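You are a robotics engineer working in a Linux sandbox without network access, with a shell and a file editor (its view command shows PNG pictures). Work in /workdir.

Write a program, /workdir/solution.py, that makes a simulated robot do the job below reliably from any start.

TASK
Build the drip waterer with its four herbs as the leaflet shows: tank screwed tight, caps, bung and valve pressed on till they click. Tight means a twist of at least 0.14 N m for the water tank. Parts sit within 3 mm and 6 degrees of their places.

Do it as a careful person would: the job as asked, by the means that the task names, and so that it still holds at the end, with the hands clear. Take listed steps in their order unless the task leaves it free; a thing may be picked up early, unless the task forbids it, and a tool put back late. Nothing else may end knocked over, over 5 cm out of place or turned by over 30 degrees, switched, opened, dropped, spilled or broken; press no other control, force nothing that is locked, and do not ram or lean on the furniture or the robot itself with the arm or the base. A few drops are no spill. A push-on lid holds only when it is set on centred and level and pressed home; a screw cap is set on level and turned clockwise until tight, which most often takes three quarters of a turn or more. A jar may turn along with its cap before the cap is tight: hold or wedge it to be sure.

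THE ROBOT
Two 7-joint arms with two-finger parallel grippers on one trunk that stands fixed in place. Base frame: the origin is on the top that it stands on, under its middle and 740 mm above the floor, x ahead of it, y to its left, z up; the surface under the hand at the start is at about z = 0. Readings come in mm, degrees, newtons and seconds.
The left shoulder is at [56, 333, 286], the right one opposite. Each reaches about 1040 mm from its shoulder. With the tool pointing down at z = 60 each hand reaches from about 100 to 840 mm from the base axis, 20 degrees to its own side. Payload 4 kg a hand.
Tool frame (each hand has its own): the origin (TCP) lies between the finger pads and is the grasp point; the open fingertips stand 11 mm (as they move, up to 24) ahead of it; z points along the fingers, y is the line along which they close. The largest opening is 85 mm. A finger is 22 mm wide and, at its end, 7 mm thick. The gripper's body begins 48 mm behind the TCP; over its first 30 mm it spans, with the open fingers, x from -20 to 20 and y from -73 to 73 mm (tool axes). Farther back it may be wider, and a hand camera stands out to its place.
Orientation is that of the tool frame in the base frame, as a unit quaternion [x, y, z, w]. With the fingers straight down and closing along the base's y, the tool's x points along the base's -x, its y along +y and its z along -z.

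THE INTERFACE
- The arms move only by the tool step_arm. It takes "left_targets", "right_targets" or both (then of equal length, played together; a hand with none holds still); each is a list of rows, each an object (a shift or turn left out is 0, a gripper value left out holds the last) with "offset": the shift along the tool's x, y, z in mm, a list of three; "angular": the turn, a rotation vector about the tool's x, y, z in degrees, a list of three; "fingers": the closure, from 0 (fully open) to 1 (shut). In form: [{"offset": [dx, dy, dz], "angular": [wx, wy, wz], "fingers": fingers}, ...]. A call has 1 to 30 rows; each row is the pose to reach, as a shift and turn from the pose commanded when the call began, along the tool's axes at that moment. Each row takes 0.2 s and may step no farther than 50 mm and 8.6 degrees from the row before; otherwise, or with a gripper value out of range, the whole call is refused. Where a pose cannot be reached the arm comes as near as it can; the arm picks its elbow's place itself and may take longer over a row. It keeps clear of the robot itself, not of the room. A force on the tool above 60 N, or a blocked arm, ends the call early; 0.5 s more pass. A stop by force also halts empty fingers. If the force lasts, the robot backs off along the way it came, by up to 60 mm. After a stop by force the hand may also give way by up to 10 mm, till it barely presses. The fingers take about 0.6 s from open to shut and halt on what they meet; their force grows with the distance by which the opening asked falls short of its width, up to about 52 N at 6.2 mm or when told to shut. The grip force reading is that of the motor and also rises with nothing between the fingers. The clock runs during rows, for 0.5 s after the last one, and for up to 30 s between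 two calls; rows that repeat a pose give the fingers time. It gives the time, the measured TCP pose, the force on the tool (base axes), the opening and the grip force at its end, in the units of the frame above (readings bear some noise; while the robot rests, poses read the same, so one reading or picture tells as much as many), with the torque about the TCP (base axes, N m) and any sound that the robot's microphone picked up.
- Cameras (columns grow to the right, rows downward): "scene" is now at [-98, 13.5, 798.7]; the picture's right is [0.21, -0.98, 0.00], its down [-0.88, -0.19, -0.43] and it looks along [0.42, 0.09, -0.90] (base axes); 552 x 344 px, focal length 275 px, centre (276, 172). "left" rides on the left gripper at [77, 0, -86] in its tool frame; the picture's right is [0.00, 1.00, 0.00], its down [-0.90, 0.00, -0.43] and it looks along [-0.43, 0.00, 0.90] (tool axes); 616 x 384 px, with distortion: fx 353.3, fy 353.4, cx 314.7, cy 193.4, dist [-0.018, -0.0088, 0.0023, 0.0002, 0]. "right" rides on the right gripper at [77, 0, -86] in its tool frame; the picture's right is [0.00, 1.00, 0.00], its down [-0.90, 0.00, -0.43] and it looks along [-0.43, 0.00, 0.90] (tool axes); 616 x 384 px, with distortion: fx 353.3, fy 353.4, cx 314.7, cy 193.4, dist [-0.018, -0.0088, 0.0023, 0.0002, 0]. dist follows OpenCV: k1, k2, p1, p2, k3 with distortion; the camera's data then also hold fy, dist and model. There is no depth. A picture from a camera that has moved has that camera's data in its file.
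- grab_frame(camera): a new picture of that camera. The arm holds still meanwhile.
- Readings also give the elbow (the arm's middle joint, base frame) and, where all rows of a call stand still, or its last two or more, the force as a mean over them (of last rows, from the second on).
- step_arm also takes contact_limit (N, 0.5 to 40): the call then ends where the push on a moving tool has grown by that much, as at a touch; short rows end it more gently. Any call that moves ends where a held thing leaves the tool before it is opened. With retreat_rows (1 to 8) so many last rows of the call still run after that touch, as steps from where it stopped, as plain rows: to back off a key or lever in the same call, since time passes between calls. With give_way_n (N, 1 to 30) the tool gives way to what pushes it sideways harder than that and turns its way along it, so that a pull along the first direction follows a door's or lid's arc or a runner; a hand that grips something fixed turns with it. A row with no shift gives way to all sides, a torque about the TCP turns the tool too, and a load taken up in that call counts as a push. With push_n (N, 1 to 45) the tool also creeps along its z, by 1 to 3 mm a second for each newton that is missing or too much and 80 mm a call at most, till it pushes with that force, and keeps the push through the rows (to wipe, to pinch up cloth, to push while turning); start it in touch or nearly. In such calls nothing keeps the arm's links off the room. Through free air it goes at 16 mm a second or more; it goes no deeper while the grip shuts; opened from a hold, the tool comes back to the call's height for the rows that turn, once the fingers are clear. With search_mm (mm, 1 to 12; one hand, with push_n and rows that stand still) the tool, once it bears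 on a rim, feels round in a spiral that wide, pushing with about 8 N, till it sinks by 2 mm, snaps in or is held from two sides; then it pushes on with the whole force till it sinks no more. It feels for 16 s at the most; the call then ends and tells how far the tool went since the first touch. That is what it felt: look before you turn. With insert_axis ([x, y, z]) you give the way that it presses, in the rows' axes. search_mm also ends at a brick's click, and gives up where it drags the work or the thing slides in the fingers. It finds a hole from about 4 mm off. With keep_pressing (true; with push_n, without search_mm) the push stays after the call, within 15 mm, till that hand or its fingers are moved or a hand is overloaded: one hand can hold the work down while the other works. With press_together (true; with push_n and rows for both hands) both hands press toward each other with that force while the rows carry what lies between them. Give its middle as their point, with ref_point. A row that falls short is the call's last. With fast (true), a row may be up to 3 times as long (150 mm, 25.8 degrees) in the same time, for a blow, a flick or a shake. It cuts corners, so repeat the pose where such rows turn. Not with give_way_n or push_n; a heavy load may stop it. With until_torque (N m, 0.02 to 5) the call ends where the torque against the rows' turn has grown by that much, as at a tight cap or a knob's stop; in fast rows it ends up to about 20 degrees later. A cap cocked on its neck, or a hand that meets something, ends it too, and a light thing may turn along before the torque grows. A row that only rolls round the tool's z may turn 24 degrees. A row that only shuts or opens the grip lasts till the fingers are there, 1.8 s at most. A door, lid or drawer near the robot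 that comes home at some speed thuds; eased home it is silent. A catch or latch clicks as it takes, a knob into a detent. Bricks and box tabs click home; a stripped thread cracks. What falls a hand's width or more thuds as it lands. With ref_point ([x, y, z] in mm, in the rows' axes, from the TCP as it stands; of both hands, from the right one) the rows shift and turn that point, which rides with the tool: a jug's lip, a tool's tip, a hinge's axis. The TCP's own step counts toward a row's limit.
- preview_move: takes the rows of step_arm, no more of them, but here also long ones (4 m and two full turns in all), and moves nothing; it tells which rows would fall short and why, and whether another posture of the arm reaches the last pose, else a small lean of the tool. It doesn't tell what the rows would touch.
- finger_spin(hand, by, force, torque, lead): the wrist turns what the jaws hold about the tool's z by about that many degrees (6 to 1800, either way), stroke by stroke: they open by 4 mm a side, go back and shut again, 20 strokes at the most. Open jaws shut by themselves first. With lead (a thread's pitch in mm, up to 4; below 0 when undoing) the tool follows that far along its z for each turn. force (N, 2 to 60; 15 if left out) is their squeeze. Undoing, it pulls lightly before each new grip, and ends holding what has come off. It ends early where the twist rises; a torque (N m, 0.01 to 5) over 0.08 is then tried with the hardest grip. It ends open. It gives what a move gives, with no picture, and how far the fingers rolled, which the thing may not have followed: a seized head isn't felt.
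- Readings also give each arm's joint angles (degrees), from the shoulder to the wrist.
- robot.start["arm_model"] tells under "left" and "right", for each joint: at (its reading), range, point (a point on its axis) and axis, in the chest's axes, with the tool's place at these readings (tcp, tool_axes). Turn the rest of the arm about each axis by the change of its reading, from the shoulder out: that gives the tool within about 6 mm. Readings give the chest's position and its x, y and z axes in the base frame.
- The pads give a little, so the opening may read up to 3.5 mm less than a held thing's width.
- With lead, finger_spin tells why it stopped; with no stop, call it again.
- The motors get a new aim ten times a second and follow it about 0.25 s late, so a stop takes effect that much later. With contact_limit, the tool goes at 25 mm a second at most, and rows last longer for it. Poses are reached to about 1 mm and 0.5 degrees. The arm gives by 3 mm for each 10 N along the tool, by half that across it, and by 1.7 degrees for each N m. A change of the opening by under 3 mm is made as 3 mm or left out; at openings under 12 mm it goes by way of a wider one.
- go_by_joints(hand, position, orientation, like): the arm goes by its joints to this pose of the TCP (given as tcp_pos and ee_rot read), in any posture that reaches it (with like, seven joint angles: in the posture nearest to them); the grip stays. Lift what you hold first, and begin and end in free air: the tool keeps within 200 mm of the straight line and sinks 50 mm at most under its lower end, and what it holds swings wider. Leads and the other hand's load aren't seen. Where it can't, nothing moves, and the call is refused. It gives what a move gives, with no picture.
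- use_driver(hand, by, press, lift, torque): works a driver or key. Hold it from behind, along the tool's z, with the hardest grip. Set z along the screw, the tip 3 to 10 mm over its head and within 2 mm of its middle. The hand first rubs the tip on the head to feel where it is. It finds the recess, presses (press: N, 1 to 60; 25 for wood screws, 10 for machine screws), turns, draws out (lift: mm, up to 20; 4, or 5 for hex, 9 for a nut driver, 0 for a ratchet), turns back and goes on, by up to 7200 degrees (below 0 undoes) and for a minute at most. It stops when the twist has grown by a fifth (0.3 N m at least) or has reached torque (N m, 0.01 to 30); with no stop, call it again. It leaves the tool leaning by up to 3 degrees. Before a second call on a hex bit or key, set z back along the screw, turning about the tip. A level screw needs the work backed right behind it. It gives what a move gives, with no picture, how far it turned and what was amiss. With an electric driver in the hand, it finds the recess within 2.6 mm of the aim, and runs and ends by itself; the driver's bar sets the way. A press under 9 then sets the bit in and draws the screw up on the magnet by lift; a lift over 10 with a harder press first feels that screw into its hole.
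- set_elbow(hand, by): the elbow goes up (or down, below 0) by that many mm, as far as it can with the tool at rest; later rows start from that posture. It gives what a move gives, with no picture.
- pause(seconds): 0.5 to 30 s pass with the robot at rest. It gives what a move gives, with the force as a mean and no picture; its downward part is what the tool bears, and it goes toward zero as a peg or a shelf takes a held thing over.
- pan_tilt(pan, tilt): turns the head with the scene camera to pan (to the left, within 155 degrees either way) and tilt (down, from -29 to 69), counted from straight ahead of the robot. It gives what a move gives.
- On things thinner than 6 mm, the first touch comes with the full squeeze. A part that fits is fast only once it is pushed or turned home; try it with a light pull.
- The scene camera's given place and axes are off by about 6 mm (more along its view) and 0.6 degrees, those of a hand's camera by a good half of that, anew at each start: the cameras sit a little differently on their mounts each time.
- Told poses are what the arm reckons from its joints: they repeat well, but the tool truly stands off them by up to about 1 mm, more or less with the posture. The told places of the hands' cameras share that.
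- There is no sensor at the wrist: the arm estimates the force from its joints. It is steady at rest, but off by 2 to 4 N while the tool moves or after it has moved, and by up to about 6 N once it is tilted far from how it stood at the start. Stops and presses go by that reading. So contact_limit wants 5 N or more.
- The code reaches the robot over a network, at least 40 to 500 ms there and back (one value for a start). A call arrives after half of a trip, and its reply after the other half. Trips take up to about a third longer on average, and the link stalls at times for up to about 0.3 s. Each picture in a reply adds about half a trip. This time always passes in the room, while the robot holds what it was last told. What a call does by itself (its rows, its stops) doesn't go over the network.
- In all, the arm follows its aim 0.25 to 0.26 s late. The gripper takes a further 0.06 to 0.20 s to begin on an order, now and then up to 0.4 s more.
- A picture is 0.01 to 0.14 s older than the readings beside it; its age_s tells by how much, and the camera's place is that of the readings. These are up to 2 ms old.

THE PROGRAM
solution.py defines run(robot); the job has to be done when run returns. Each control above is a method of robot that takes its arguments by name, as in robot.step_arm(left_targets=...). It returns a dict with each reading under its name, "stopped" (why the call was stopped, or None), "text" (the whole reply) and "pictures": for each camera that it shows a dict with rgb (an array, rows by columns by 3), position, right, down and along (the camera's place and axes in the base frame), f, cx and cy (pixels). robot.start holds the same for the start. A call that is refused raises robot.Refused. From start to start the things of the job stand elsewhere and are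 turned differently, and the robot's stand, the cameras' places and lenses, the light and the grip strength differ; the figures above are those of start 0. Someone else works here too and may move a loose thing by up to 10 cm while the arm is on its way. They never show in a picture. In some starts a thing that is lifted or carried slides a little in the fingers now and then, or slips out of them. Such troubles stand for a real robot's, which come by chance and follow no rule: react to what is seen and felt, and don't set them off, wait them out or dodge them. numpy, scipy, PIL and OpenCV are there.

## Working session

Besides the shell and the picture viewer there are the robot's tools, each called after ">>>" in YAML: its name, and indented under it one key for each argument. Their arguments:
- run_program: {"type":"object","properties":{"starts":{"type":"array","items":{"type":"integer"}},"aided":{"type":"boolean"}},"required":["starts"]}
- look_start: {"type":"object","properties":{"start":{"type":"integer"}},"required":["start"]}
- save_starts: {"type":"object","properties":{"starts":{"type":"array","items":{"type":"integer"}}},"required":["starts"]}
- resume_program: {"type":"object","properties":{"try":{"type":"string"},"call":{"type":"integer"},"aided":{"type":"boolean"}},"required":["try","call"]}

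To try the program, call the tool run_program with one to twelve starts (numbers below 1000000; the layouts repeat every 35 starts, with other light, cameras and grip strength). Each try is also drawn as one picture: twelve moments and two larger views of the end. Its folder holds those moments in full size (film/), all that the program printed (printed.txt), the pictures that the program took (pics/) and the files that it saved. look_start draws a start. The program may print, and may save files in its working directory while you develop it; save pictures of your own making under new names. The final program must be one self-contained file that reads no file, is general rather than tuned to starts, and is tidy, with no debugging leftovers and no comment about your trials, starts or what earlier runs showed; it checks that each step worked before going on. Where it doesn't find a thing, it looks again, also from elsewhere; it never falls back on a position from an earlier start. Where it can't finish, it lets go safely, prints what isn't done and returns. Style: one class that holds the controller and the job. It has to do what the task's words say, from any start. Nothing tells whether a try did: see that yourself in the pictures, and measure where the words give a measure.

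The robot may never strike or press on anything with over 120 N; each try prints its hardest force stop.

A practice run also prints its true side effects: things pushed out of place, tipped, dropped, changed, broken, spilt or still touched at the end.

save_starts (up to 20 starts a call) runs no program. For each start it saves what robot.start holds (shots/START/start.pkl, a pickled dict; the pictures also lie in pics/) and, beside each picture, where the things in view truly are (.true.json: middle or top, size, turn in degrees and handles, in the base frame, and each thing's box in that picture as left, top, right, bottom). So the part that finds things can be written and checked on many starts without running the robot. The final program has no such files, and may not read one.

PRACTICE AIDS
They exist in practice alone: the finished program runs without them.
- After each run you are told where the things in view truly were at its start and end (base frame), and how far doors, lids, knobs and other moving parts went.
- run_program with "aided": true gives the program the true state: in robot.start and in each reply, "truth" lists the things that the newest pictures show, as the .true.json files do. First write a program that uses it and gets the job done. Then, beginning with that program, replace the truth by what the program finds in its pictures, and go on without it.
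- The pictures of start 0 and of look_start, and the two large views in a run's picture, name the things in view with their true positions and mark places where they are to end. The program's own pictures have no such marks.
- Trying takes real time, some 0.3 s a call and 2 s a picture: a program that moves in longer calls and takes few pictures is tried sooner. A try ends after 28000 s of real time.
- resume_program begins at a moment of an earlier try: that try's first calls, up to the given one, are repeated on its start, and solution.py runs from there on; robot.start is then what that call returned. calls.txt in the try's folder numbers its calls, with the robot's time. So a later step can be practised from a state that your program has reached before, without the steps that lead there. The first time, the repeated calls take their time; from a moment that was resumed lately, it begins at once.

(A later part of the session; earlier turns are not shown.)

View /workdir/tmp/a.png

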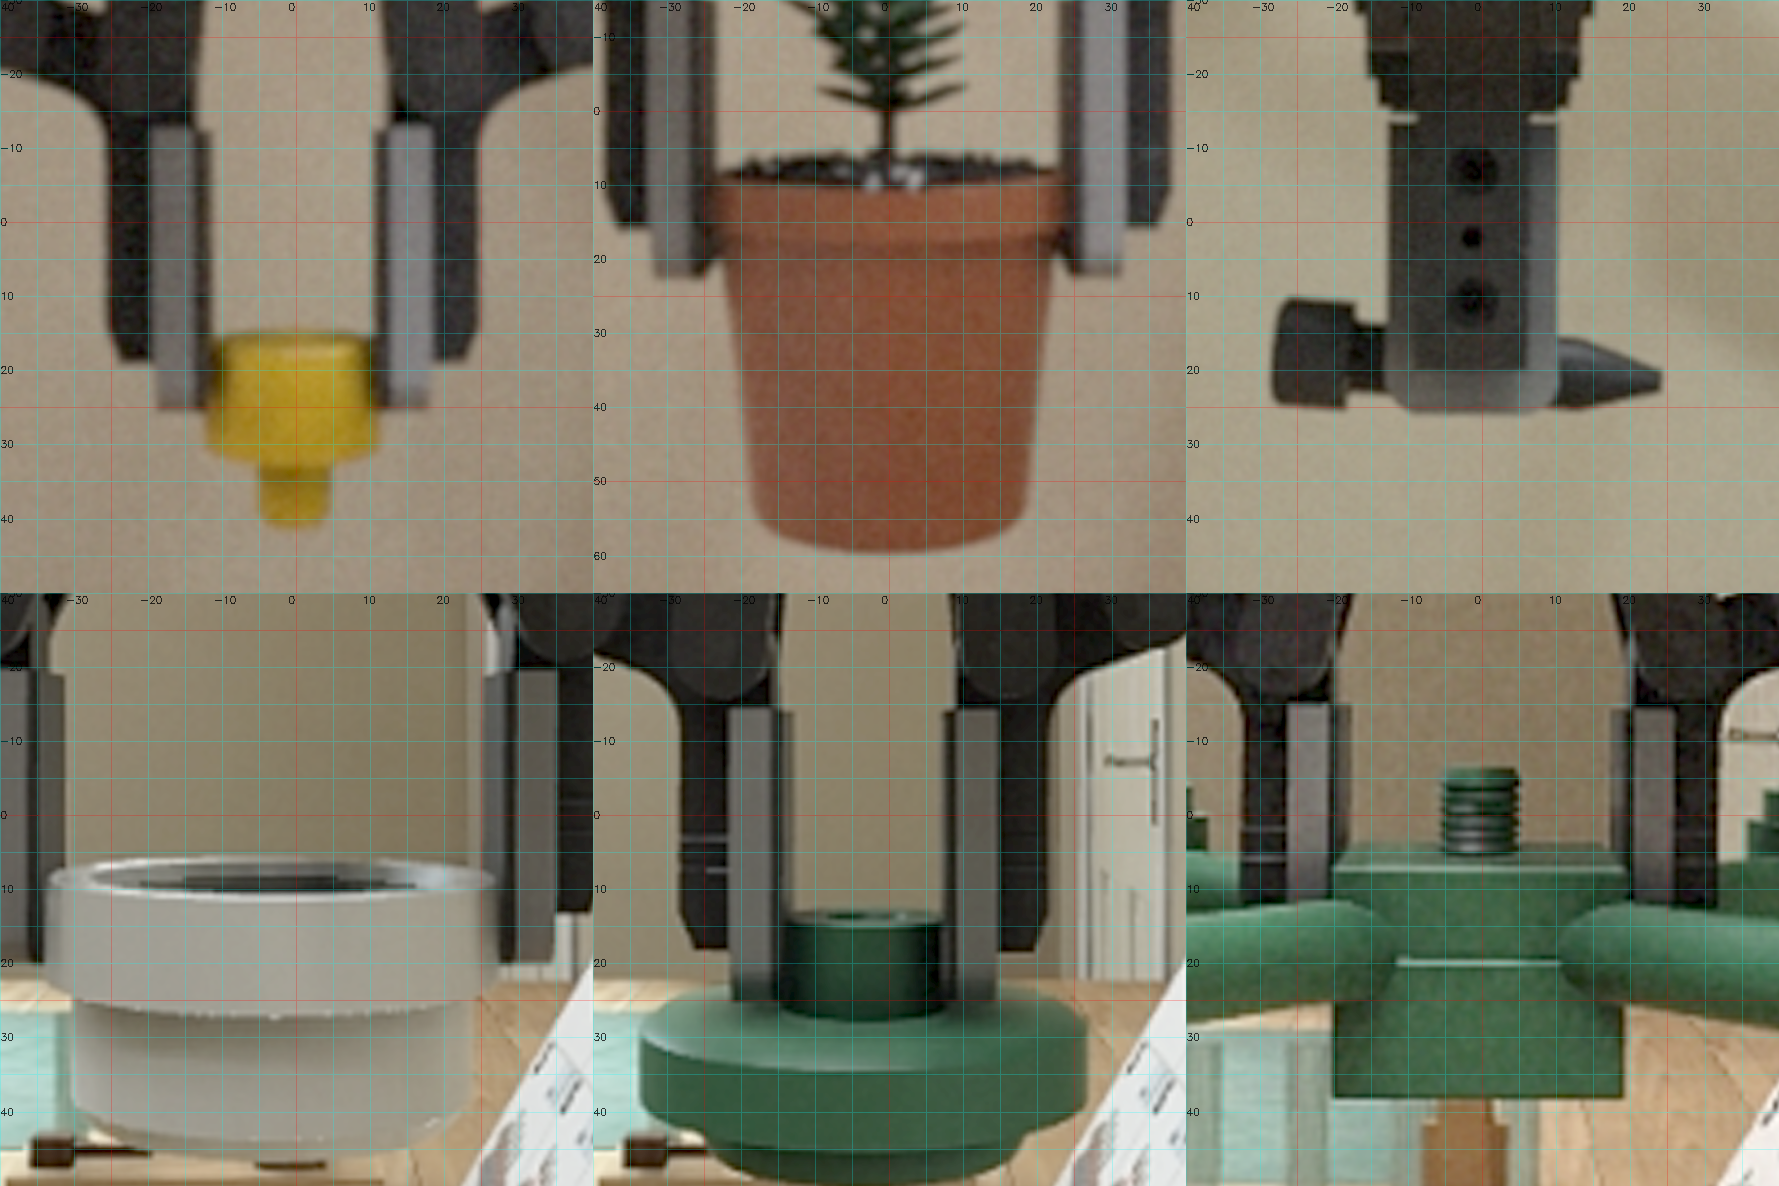

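View /workdir/tmp/b.png

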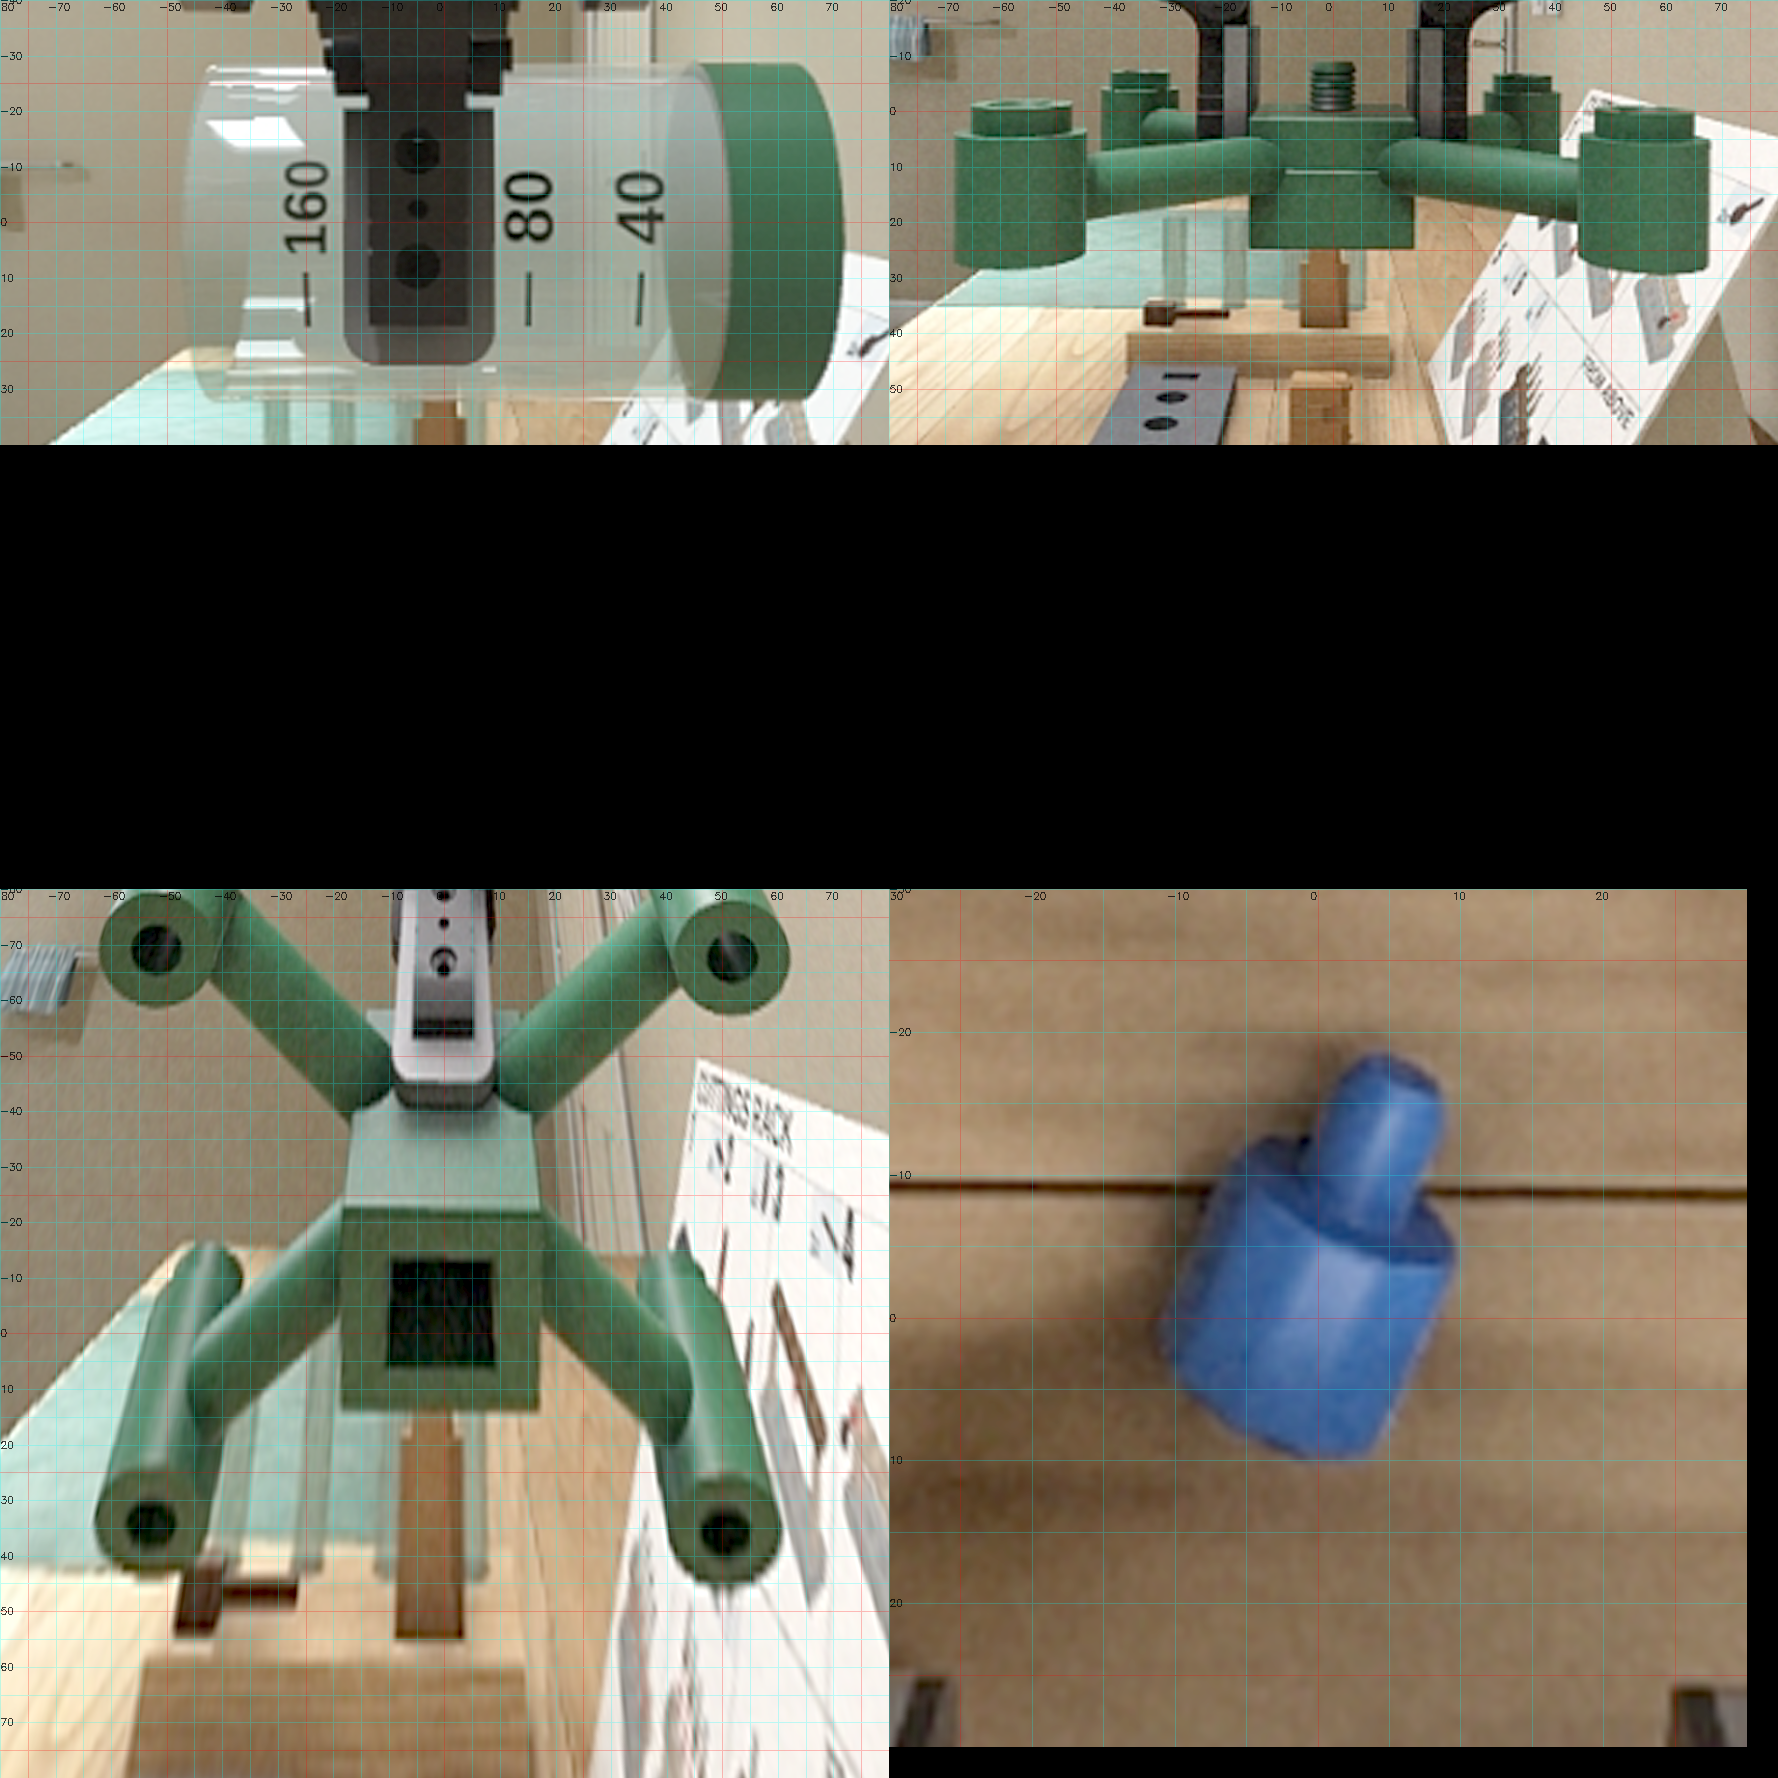

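```bash
cd /workdir && ls -la && cat lib0.py dev.py kin.py
```

```text
total 72
drwxr-xr-x  8 agent agent 4096 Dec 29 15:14 .
drwxr-xr-x 22 root  root  4096 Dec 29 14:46 ..
drwxr-xr-x  2 agent agent 4096 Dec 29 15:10 __pycache__
-rw-r--r--  1 agent agent 4422 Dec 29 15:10 dev.py
-rw-r--r--  1 agent agent 2863 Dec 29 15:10 kin.py
-rw-r--r--  1 agent agent 2230 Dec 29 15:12 lib0.py
-rw-r--r--  1 agent agent  899 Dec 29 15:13 m_base.py
-rw-r--r--  1 agent agent  765 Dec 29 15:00 mont.py
-rw-r--r--  1 agent agent 4204 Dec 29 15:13 pg.py
drwxr-xr-x  2 agent agent 4096 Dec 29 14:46 pics
drwxr-xr-x  9 agent agent 4096 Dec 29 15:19 runs
drwxr-xr-x 37 agent agent 4096 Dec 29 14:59 shots
-rw-r--r--  1 agent agent 1406 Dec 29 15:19 solution.py
drwxr-xr-x  3 agent agent 4096 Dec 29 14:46 start0
drwxr-xr-x  2 agent agent 4096 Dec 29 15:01 tmp
-rw-r--r--  1 agent agent  551 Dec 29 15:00 tr.py
import numpy as np, cv2, pickle
from scipy.spatial.transform import Rotation as Rot
def ray(p,u,v):
    K=np.array([[p['f'],0,p['cx']],[0,p.get('fy',p['f']),p['cy']],[0,0,1.]])
    d=np.array(p.get('dist',np.zeros(5)),float)
    q=cv2.undistortPoints(np.array([[[u,v]]],float),K,d)[0,0]
    r=q[0]*np.array(p['right'])+q[1]*np.array(p['down'])+np.array(p['along'])
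    return r/np.linalg.norm(r)
def hit(p,u,v,z=0):
    r=ray(p,u,v); o=np.array(p['position']); return o+r*(z-o[2])/r[2]
def load(s): return pickle.load(open(f'/workdir/shots/{s}/start.pkl','rb'))
def proj(p,X):
    X=np.asarray(X,float)-np.array(p['position'])
    x=X@np.array(p['right']);y=X@np.array(p['down']);z=X@np.array(p['along'])
    x=x/z;y=y/z
    k1,k2,p1,p2,k3=p.get('dist',np.zeros(5))
    r2=x*x+y*y; g=1+k1*r2+k2*r2*r2
    return np.stack([p['f']*(x*g+2*p1*x*y+p2*(r2+2*x*x))+p['cx'],p.get('fy',p['f'])*(y*g+p1*(r2+2*y*y)+2*p2*x*y)+p['cy']],-1)
def ortho(p,x0,x1,y0,y1,res,z=0):
    xs=np.arange(x1,x0,-res);ys=np.arange(y1,y0,-res)
    X=np.stack(list(np.meshgrid(xs,ys,indexing='ij'))+[np.full((len(xs),len(ys)),z)],-1)
    uv=proj(p,X).astype(np.float32)
    return cv2.remap(p['rgb'][...,::-1],uv[...,0],uv[...,1],cv2.INTER_CUBIC)
def plane(p,O,ex,ey,u0,u1,v0,v1,res,grid=10,gam=0.6):
    us=np.arange(u0,u1,res);vs=np.arange(v0,v1,res)
    X=np.array(O,float)+us[None,:,None]*np.array(ex,float)+vs[:,None,None]*np.array(ey,float)
    uv=proj(p,X).astype(np.float32)
    im=cv2.remap(np.ascontiguousarray(p['rgb'][...,::-1]),uv[...,0],uv[...,1],cv2.INTER_CUBIC)
    im=(255*(im/255.)**gam).astype('uint8')
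    if grid:
        ov=im.copy()
        for u in range(int(np.ceil(u0/grid))*grid,int(u1),grid):
            x=int(round((u-u0)/res)); cv2.line(ov,(x,0),(x,9999),(255,255,0) if u%(5*grid) else (0,0,255))
            if u%(2*grid)==0: cv2.putText(im,str(u),(x-8,10),0,0.33,(0,0,0))
        for v in range(int(np.ceil(v0/grid))*grid,int(v1),grid):
            y=int(round((v-v0)/res)); cv2.line(ov,(0,y),(9999,y),(255,255,0) if v%(5*grid) else (0,0,255))
            if v%(2*grid)==0: cv2.putText(im,str(v),(0,y+3),0,0.33,(0,0,0))
        im=cv2.addWeighted(im,0.75,ov,0.25,0)
    return im
def pk(f): return pickle.load(open(f,'rb'))[0]
import numpy as np, cv2, pickle, time
from scipy.spatial.transform import Rotation as Rot
def Rz(a): return Rot.from_euler('z',a,degrees=True).as_matrix()
def Ry(a): return Rot.from_euler('y',a,degrees=True).as_matrix()
def Rx(a): return Rot.from_euler('x',a,degrees=True).as_matrix()
DOWN=np.diag([-1.,1,-1])
def down(yaw=0,tilt=0): return Rz(yaw)@Ry(-tilt)@DOWN
class Dev:
    def __init__(s,robot):
        s.r=robot; s.last=robot.start; s.n=0
        s.p={h:np.array(robot.start[h+'_tcp_pos'],float) for h in('left','right')}
        s.R={h:Rot.from_quat(robot.start[h+'_ee_rot']).as_matrix() for h in('left','right')}
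    def meas(s,h): return np.array(s.last[h+'_tcp_pos'],float),Rot.from_quat(s.last[h+'_ee_rot']).as_matrix()
    def sync(s,h): s.p[h],s.R[h]=s.meas(h)
    def rows(s,h,p,R,step=40,ang=8,fingers=None):
        p0,R0=s.p[h],s.R[h]
        d=R0.T@(np.array(p,float)-p0); w=Rot.from_matrix(R0.T@R).as_rotvec(degrees=True)
        n=max(1,int(np.ceil(max(np.linalg.norm(d)/step,np.linalg.norm(w)/ang))))
        out=[{'offset':list(d*k/n),'angular':list(w*k/n)} for k in range(1,n+1)]
        if fingers is not None:
            for o in out: o['fingers']=fingers
        return out
    def move(s,h,p,R=None,step=40,fingers=None,hold=0,show=True,**kw):
        R=s.R[h] if R is None else R
        rows=s.rows(h,p,R,step,fingers=fingers)
        if len(rows)+hold>30:
            pm=(s.p[h]+np.array(p))/2; Rm=s.R[h]@Rot.from_rotvec(Rot.from_matrix(s.R[h].T@R).as_rotvec()/2).as_matrix()
            r=s.move(h,pm,Rm,step,fingers,0,show,**kw)
            if r['stopped']: return r
            return s.move(h,p,R,step,fingers,hold,show,**kw)
        rows+= [rows[-1]]*hold
        r=s.r.step_arm(**{h+'_targets':rows},**kw); s.last=r
        s.p[h],s.R[h]=np.array(p,float),R
        if r['stopped']: s.sync(h)
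        if show: s.rep(h,p)
        return r
    def rep(s,h,p=None):
        r=s.last; pm,Rm=s.meas(h)
        print(h,'t',r['time_s'],'aim',None if p is None else np.round(p,1),'at',pm,'dR',np.round(Rot.from_matrix(Rm@s.R[h].T).as_rotvec(degrees=True),1),'F',r[h+'_wrist_force'],'M',r[h+'_moment'],'open',r[h+'_opening'],r[h+'_grip_force'],'stop',r['stopped'],'J',r[h+'_joint angles'],'pics',list(r.get('pictures',{})))
        std=('left joints','right joints','time_s','left_','right_','chest','head')
        for l in r['text'].split('\n'):
            if not l.startswith(std): print('   >>',l)
    def grip(s,h,mm,n=3):
        return s.move(h,s.p[h],s.R[h],fingers=float(np.clip(1-mm/85,0,1)),hold=n)
    def pic(s,c,name=None):
        r=s.r.grab_frame(camera=c); p=r['pictures'][c]
        if name: pickle.dump((p,{k:v for k,v in r.items() if k!='pictures'}),open(name+'.pkl','wb')); cv2.imwrite(name+'.png',p['rgb'][...,::-1])
        return p
    def look(s,h,target,dist,yaw,pitch,name,uv=(0,-0.2)):
        """camera ray (uv) pointing at the target; tool yaw, tilt"""
        R=down(yaw,pitch)
        al=np.array([-0.431,0,0.902]); dn=np.array([-0.902,0,-0.431])
        r=al+uv[1]*dn+uv[0]*np.array([0,1,0]); r/=np.linalg.norm(r)
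        cam=np.array(target)-dist*(R@r)
        p=cam-R@np.array([77,0,-86.])
        s.move(h,p,R)
        return s.pic(h,name)
    def go(s,h,p,R,wall=(740,-540)):
        from kin import Kin
        if not hasattr(s,'k'):
            s.k={x:Kin(s.r.start['arm_model'][x]) for x in('left','right')}
            for k in s.k.values(): k.setup()
        k=s.k[h]; q0=np.array(s.last[h+'_joint angles']); p=np.array(p,float)
        sw=np.arange(-75,76,15.)
        q,e=k.ik(p,R,k.seeds(p,R,sw),8); P=k.fk(q)[2]
        ok=(e<0.1)&(P[:,:,0].max(1)<wall[0]-80)&(P[:,:,1].min(1)>wall[1]+85)&np.all((q>k.lim[:,0]+4)&(q<k.lim[:,1]-4),1)
        if not ok.any(): print('NO IK',h,p); return False
        c=np.abs(q-q0).max(1)+np.abs(np.repeat(sw,4))+1e6*~ok; q=q[np.argmin(c)]
        try: s.last=s.r.go_by_joints(hand=h,position=list(p),orientation=list(Rot.from_matrix(R).as_quat()),like=list(q))
        except s.r.Refused as ex: print('REFUSED',ex); return False
        s.p[h],s.R[h]=p,R; s.rep(h,p); return True
    def aim(s,h,target,dist,yaw,pitch,name,uv=(0,-0.2),roll=0):
        R=down(yaw,pitch)@Rz(roll)
        al=np.array([-0.431,0,0.902]); dn=np.array([-0.902,0,-0.431])
        r=al+uv[1]*dn+uv[0]*np.array([0,1,0]); r/=np.linalg.norm(r)
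        if s.go(h,np.array(target)-dist*(R@r)-R@np.array([77,0,-86.]),R): return s.pic(h,name)
import numpy as np
from scipy.spatial.transform import Rotation as Rot
def skew(a): return np.array([[0,-a[2],a[1]],[a[2],0,-a[0]],[-a[1],a[0],0.]])
class Kin:
    def __init__(s,m,chest=(0,0,285.8)):
        s.at=np.array(m['at']); s.ax=np.array(m['axis'],float); s.ax/=np.linalg.norm(s.ax,axis=1)[:,None]
        s.pt=np.array(m['point'])+chest; s.tcp=np.array(m['tcp'])+chest; s.Rt=Rot.from_matrix(np.array(m['tool_axes']).T).as_matrix()
        s.lim=np.array(m['range']); s.K=np.array([skew(a) for a in s.ax]); s.K2=s.K@s.K
    def fk(s,q):
        q=np.radians(np.atleast_2d(q)-s.at); N=len(q)
        R=np.tile(np.eye(3),(N,1,1)); t=np.zeros((N,3)); P=np.empty((N,7,3)); A=np.empty((N,7,3))
        for i in range(7):
            P[:,i]=R@s.pt[i]+t; A[:,i]=R@s.ax[i]
            R=R@(np.eye(3)+np.sin(q[:,i])[:,None,None]*s.K[i]+(1-np.cos(q[:,i]))[:,None,None]*s.K2[i])
            t=P[:,i]-R@s.pt[i]
        return R@s.tcp+t,R@s.Rt,P,A
    def jac(s,q):
        p,R,P,A=s.fk(q)
        return p,R,np.concatenate([np.cross(A,p[:,None]-P)/1000,A],2).transpose(0,2,1)
    def ik(s,p,R,q,it=30,W=None):
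        q=np.atleast_2d(q).astype(float).copy(); W=np.ones(7) if W is None else W
        for _ in range(it):
            p0,R0,J=s.jac(q)
            e=np.concatenate([(p-p0)/1000,Rot.from_matrix(R@R0.transpose(0,2,1)).as_rotvec()],1)
            JW=J*W
            dq=(JW.transpose(0,2,1)@np.linalg.solve(JW@J.transpose(0,2,1)+1e-5*np.eye(6),e[...,None]))[...,0]
            dq*=np.minimum(1,0.4/np.maximum(np.abs(dq).max(1,keepdims=True),1e-9))
            q=np.clip(q+np.degrees(dq),s.lim[:,0],s.lim[:,1])
        return q,np.linalg.norm(e[:,:3],axis=1)*1000+np.degrees(np.linalg.norm(e[:,3:],axis=1))
    def setup(s):
        p,R,P,A=s.fk(np.zeros(7)); s.R0=R[0]
        s.sg=np.sign([A[0,i,2 if i%2==0 else 1] for i in range(7)])
        s.S=np.array([P[0,0,0],P[0,0,1],P[0,1,2]]); s.L1=P[0,3,2]-P[0,1,2]; s.L2=P[0,5,2]-P[0,3,2]; s.L3=p[0,2]-P[0,5,2]
    def seeds(s,p,R,sw):
        W=p-s.L3*R[:,2]-s.S; D=np.linalg.norm(W); u=W/D
        c=np.clip((D*D-s.L1**2-s.L2**2)/(2*s.L1*s.L2),-1,0.999); t4=np.arccos(c)
        al=np.arctan2(s.L2*np.sin(t4),s.L1+s.L2*c)
        v=np.array([0,0,1.])-u[2]*u; v/=np.linalg.norm(v); w=np.cross(u,v); out=[]
        for a in np.radians(sw):
            n=np.cos(a)*v+np.sin(a)*w; zu=np.cos(al)*u+np.sin(al)*n; xu=np.sin(al)*u-np.cos(al)*n
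            Ru=np.stack([xu,np.cross(zu,xu),zu],1)
            e1=Rot.from_matrix(Ru).as_euler('ZYZ'); e2=Rot.from_matrix((Ru@Rot.from_euler('y',t4).as_matrix()).T@R@s.R0.T).as_euler('ZYZ')
            for f1 in (0,1):
                for f2 in (0,1):
                    a1=e1*[1,-1,1]+[np.pi,0,np.pi] if f1 else e1; a2=e2*[1,-1,1]+[np.pi,0,np.pi] if f2 else e2
                    out.append((np.degrees(np.r_[a1,t4,a2])*s.sg+180)%360-180)
        return np.array(out)
```

```bash
cd /workdir && cat pg.py m_base.py mont.py solution.py; ls runs/*
```

```text
import numpy as np, cv2, pickle
from scipy.spatial.transform import Rotation as Rot
from scipy.optimize import least_squares
from lib0 import proj,pk
np.set_printoptions(precision=2,suppress=True,linewidth=200)
def cam(p,d):
    R=np.stack([p['right'],p['down'],p['along']],1); R=Rot.from_matrix(R).as_matrix()
    q=dict(p); q['position']=np.array(p['position'])+R@d[:3]; R=R@Rot.from_rotvec(d[3:6],degrees=True).as_matrix()
    if len(d)>6: q['position']=q['position']+d[6:9]
    q['right'],q['down'],q['along']=R.T; return q
def chan(p,name):
    key='ch_'+name
    if key not in p:
        im=cv2.GaussianBlur(p['rgb'].astype(np.float32),(0,0),0.6); r,g,b=im.transpose(2,0,1); s=r+g+b+20
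        p[key]={'lum':s/3,'dark':-s/3,'grey':300*(b-r)/s,'green':300*(g-r)/s,'red':300*(r-1.5*g+0.5*b)/s,'yellow':300*(g-b)/s,'blue':300*(b-r)/s}[name].astype(np.float32)
    return p[key]
def circ(c,r,n=24,sign=1):
    a=np.arange(n)*2*np.pi/n; u=np.stack([np.cos(a),np.sin(a),0*a],1); t=np.stack([-np.sin(a),np.cos(a),0*a],1)
    return np.array(c)+r*u,t*sign
def square(c,h,n=6,sign=1,f=0.8):
    P=[];T=[]
    for k in range(4):
        u=np.array([np.cos(k*np.pi/2),np.sin(k*np.pi/2),0]); t=np.array([-u[1],u[0],0])
        for s in np.linspace(-f,f,n): P.append(np.array(c)+h*u+s*h*t); T.append(t*sign)
    return np.array(P),np.array(T)
def fingers(p):
    m=np.zeros(p['rgb'].shape[:2],np.uint8)
    cv2.fillPoly(m,[np.array([[150,245],[205,245],[212,310],[165,384],[0,384],[0,340],[60,335]]),np.array([[432,245],[485,245],[570,335],[616,340],[616,384],[480,384],[430,310]])],1); return m
def search(img,uv,n,L):
    t=np.arange(-L-1,L+1.01,0.5); S=uv[:,None]+t[None,:,None]*n[:,None]
    v=cv2.remap(img,S[...,0].astype(np.float32),S[...,1].astype(np.float32),cv2.INTER_CUBIC,borderMode=cv2.BORDER_REPLICATE)
    g=v[:,:-2]-v[:,2:]; tt=t[1:-1]
    k=np.argmax((g*np.exp(-0.5*(tt/L)**2))[:,1:-1],1)+1; i=np.arange(len(k))
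    a,b,c=g[i,k-1],g[i,k],g[i,k+1]; den=np.minimum(a-2*b+c,-1e-6)
    return tt[k]+0.5*np.clip(0.5*(a-c)/den,-1,1),b
def fit(pics,model,x0,prior,Ls=(10,6,4,3,2,2),show=None,thr=2.5,mask=fingers):
    """model(x,i)-> camera, [(P,T,channel)]; T runs anticlockwise round the bright side as seen"""
    x=np.array(x0,float)
    for L in Ls:
        obs=[]
        for i,p in enumerate(pics):
            c,groups=model(x,i); m=mask(p); o=[]
            for P,T,ch in groups:
                uv=proj(c,P); t=proj(c,P+0.1*T)-uv; t/=np.linalg.norm(t,axis=1)[:,None]+1e-12; n=np.stack([-t[:,1],t[:,0]],1)
                ok=(uv[:,0]>4)&(uv[:,0]<611)&(uv[:,1]>4)&(uv[:,1]<379)&((P-c['position'])@c['along']>10)
                ok[ok]&=m[uv[ok,1].astype(int),uv[ok,0].astype(int)]==0
                d,g=search(chan(p,ch),uv,n,L); ok&=g>thr
                o.append((ok,uv+d[:,None]*n,n,np.minimum(1,g/8)))
            obs.append(o)
        def res(x):
            r=[]
            for i in range(len(pics)):
                c,groups=model(x,i)
                for (P,T,ch),(ok,e,n,w) in zip(groups,obs[i]): r.append((((proj(c,P)-e)*n).sum(1)*w)[ok])
            return np.concatenate(r+[(x-x0)/np.array(prior)])
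        s=least_squares(res,x,loss='soft_l1' if L>4 else 'cauchy',f_scale=max(0.4,L/8),max_nfev=12); x=s.x
    print('n',len(s.fun),'mad',np.median(np.abs(s.fun)))
    if show:
        from mont import mont
        ims=[]
        for i,p in enumerate(pics):
            c,groups=model(x,i); U=np.concatenate([proj(c,P) for P,T,ch in groups])
            lo=np.clip(U.min(0)-12,0,[600,370]).astype(int); hi=np.clip(U.max(0)+12,lo+10,[616,384]).astype(int); sc=min(600/(hi-lo)[0],450/(hi-lo)[1])
            im=cv2.resize(np.ascontiguousarray(p['rgb'][lo[1]:hi[1],lo[0]:hi[0],::-1]),None,fx=sc,fy=sc,interpolation=cv2.INTER_CUBIC); im=(255*(im/255.)**0.6).astype('uint8')
            for u in U: cv2.circle(im,tuple(np.round(((u-lo+0.5)*sc-0.5)).astype(int).tolist()),1,(255,0,255),-1)
            ims.append(im)
        mont(ims,show,3,1)
    return x
def place(groups,x,y,z,yaw):
    R=Rot.from_euler('z',yaw,degrees=True).as_matrix()
    return [(P@R.T+[x,y,z],T@R.T,ch) for P,T,ch in groups]
def cat(l): return np.concatenate([a for a,b in l]),np.concatenate([b for a,b in l])
from pg import *
d='runs/007_start2/'
pics=[pk(d+f'base{i}.pkl') for i in range(9)]
names='ringpos ring_z ring_in ring_out sock_z sock_in sock_out boss_x boss_z boss_in boss_out rim_z rim_in rim_out'.split()
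dims=[58,26,22.5,26.5,44,10.7,18,-78,24,5.5,11,18,97,102]
def model(x,i):
    a,rz,ri,ro,sz,si,so,bx,bz,bi,bo,mz,mi,mo=x[10:24]
    g=[circ([sx*a,sy*a,rz],r,24,s) for sx in(1,-1) for sy in(1,-1) for r,s in((ri,-1),(ro,1))]
    g+=[square([0,0,sz],si,6,-1),square([0,0,sz],so,8),circ([bx,0,bz],bi,16,-1),circ([bx,0,bz],bo,16),square([0,0,mz],mi,12,-1)]
    return cam(pics[i],np.r_[x[:6],x[24+3*i:27+3*i]]),place([cat(g)+('lum',)],*x[6:10])
x0=np.r_[np.zeros(6),309,50,0,0,dims,np.zeros(27)]
x=fit(pics,model,x0,np.r_[3,3,3,.5,.5,.5,5,5,0.01,3,[3]*4,0.01,[3]*9,[0.1]*27],show='tmp/a.png',Ls=(8,6,4,3,2,2))
print(x[:10]); print(dict(zip(names,x[10:24].round(2)))); print(x[24:].reshape(-1,3))
import sys,cv2,numpy as np
def mont(files,out,cols=3,scale=1.0):
    ims=[cv2.imread(f) if isinstance(f,str) else f for f in files]
    ims=[cv2.resize(i,None,fx=scale,fy=scale,interpolation=cv2.INTER_CUBIC if scale>1 else cv2.INTER_AREA) if scale!=1 else i for i in ims]
    h=max(i.shape[0] for i in ims); w=max(i.shape[1] for i in ims)
    rows=(len(ims)+cols-1)//cols
    M=np.zeros((rows*h,cols*w,3),np.uint8)
    for k,i in enumerate(ims):
        M[k//cols*h:k//cols*h+i.shape[0],k%cols*w:k%cols*w+i.shape[1]]=i
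        if isinstance(files[k],str): cv2.putText(M,files[k].split('/')[-1][:-4],(k%cols*w+3,k//cols*h+12),0,0.4,(0,255,255),1)
    cv2.imwrite(out,M)
if __name__=='__main__':
    mont(sys.argv[4:],sys.argv[1],int(sys.argv[2]),float(sys.argv[3]))
import sys; sys.path.insert(0,'/workdir')
from dev import *
def run(robot):
    d=Dev(robot); W=(750,-555)
    go=d.go; d.go=lambda h,p,R: go(h,p,R,W)
    def cycle(h,o,name,x,y,z,yaw,op,grip,S,lying=False,up=150):
        R=down(yaw); sg=1 if h=='right' else -1
        d.go(h,[x,y,z+up],R); d.grip(h,op,1)
        d.move(h,[x,y,z+60],R); d.pic(h,name+'_pre')
        d.move(h,[x,y,z],R,step=20,contact_limit=10); d.grip(h,grip,4); d.move(h,[x,y,z+up],R,step=20); d.pic(h,name+'_hand')
        if d.go(h,S,down(0)):
            d.pic(o,name+'_side0')
            d.move(h,S,Rx(40*sg)@down(0)); d.pic(o,name+'_under'); d.move(h,S,down(0))
        if d.go(h,S,down(-90*sg if h=='right' else -90)): d.pic(o,name+'_side')
        d.go(h,[x,y,z+up],R); d.move(h,[x,y,z+20],R); d.move(h,[x,y,z+0.5],R,step=10); d.grip(h,op,3); d.move(h,[x,y,z+up],R)
    d.aim('left',[380,-100,280],220,-90,64.5,'x',uv=(0,-0.2))
    S=[380,-100,310]
    cycle('right','left','cap',323,-349,34,0,45,18,S)
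    cycle('right','left','bung',447,-331,40,90,45,18,S,up=220)
    cycle('right','left','herb',298,-108,54,90,70,46,S)
    cycle('right','left','valve',341,-267,26,0,35,12,S,True)
    d.go('right',[380,-150,330],down(0))
    d.go('left',[380,400,330],down(0))
    d.aim('right',[380,330,280],240,90,64.5,'x',uv=(0,-0.2))
    S=[380,330,310]
    cycle('left','right','cross',317,294,36,-1,55,30,S)
    d.go('left',S,down(0))
runs/003_start1:
pics

runs/004_start0:
all.pkl
all.png
calls.txt
film
film.png
l_100_0.pkl
l_100_0.png
l_100_180.pkl
l_100_180.png
l_100_280.pkl
l_100_280.png
l_100_80.pkl
l_100_80.png
l_170_0.pkl
l_170_0.png
l_170_180.pkl
l_170_180.png
l_170_280.pkl
l_170_280.png
l_170_80.pkl
l_170_80.png
l_240_0.pkl
l_240_0.png
l_240_180.pkl
l_240_180.png
l_240_280.pkl
l_240_280.png
l_240_80.pkl
l_240_80.png
pics
printed.txt
solution.py

runs/005_start0:
base_a.pkl
base_a.png
base_b.pkl
base_b.png
base_c.pkl
base_c.png
bung_a.pkl
bung_a.png
bung_b.pkl
bung_b.png
calls.txt
cap_a.pkl
cap_a.png
cap_b.pkl
cap_b.png
cross_a.pkl
cross_a.png
cross_b.pkl
cross_b.png
drip_a.pkl
drip_a.png
drip_b.pkl
drip_b.png
film
film.png
herb_a.pkl
herb_a.png
herb_b.pkl
herb_b.png
lid_a.pkl
lid_a.png
lid_b.pkl
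lid_b.png
pics
post_a.pkl
post_a.png
post_b.pkl
post_b.png
printed.txt
solution.py
str_a.pkl
str_a.png
str_b.pkl
str_b.png
tank_a.pkl
tank_a.png
tank_b.pkl
tank_b.png
tank_c.pkl
tank_c.png
valve_a.pkl
valve_a.png
valve_b.pkl
valve_b.png

runs/006_start8:
calls.txt
film
film.png
log.pkl
pics
printed.txt
solution.py

runs/007_start2:
base0.pkl
base0.png
base1.pkl
base1.png
base2.pkl
base2.png
base3.pkl
base3.png
base4.pkl
base4.png
base5.pkl
base5.png
base6.pkl
base6.png
base7.pkl
base7.png
base8.pkl
base8.png
calls.txt
cross0.pkl
cross0.png
cross1.pkl
cross1.png
cross2.pkl
cross2.png
cross3.pkl
cross3.png
cross4.pkl
cross4.png
f0.pkl
f0.png
f20.pkl
f20.png
f40.pkl
f40.png
f60.pkl
f60.png
f85.pkl
f85.png
film
film.png
h_back0.pkl
h_back0.png
h_front0.pkl
h_front0.png
h_front20.pkl
h_front20.png
h_front40.pkl
h_front40.png
h_front60.pkl
h_front60.png
h_front85.pkl
h_front85.png
h_side.pkl
h_side.png
h_side0.pkl
h_side0.png
pics
printed.txt
solution.py

runs/008_start0:
bung_hand.pkl
bung_hand.png
bung_pre.pkl
bung_pre.png
calls.txt
cap_hand.pkl
cap_hand.png
cap_pre.pkl
cap_pre.png
cap_side.pkl
cap_side.png
cap_under.pkl
cap_under.png
cross_hand.pkl
cross_hand.png
cross_pre.pkl
cross_pre.png
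cross_side.pkl
cross_side.png
cross_under.pkl
cross_under.png
drip_hand.pkl
drip_hand.png
drip_pre.pkl
drip_pre.png
drip_side.pkl
drip_side.png
drip_under.pkl
drip_under.png
film
film.png
herb_hand.pkl
herb_hand.png
herb_pre.pkl
herb_pre.png
herb_side.pkl
herb_side.png
herb_under.pkl
herb_under.png
lid_hand.pkl
lid_hand.png
lid_pre.pkl
lid_pre.png
lid_side.pkl
lid_side.png
lid_under.pkl
lid_under.png
pics
printed.txt
solution.py
str_hand.pkl
str_hand.png
str_pre.pkl
str_pre.png
str_side.pkl
str_side.png
tank_hand.pkl
tank_hand.png
tank_pre.pkl
tank_pre.png
tank_side.pkl
tank_side.png
valve_hand.pkl
valve_hand.png
valve_pre.pkl
valve_pre.png
x.pkl
x.png

runs/009_start2:
bung_hand.pkl
bung_hand.png
bung_pre.pkl
bung_pre.png
bung_side.pkl
bung_side.png
bung_side0.pkl
bung_side0.png
bung_under.pkl
bung_under.png
calls.txt
cap_hand.pkl
cap_hand.png
cap_pre.pkl
cap_pre.png
cap_side.pkl
cap_side.png
cap_side0.pkl
cap_side0.png
cap_under.pkl
cap_under.png
cross_hand.pkl
cross_hand.png
cross_pre.pkl
cross_pre.png
cross_side.pkl
cross_side.png
cross_side0.pkl
cross_side0.png
cross_under.pkl
cross_under.png
film
film.png
herb_hand.pkl
herb_hand.png
herb_pre.pkl
herb_pre.png
herb_side.pkl
herb_side.png
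herb_side0.pkl
herb_side0.png
herb_under.pkl
herb_under.png
pics
printed.txt
solution.py
valve_hand.pkl
valve_hand.png
valve_pre.pkl
valve_pre.png
valve_side.pkl
valve_side.png
valve_side0.pkl
valve_side0.png
valve_under.pkl
valve_under.png
x.pkl
x.png
```

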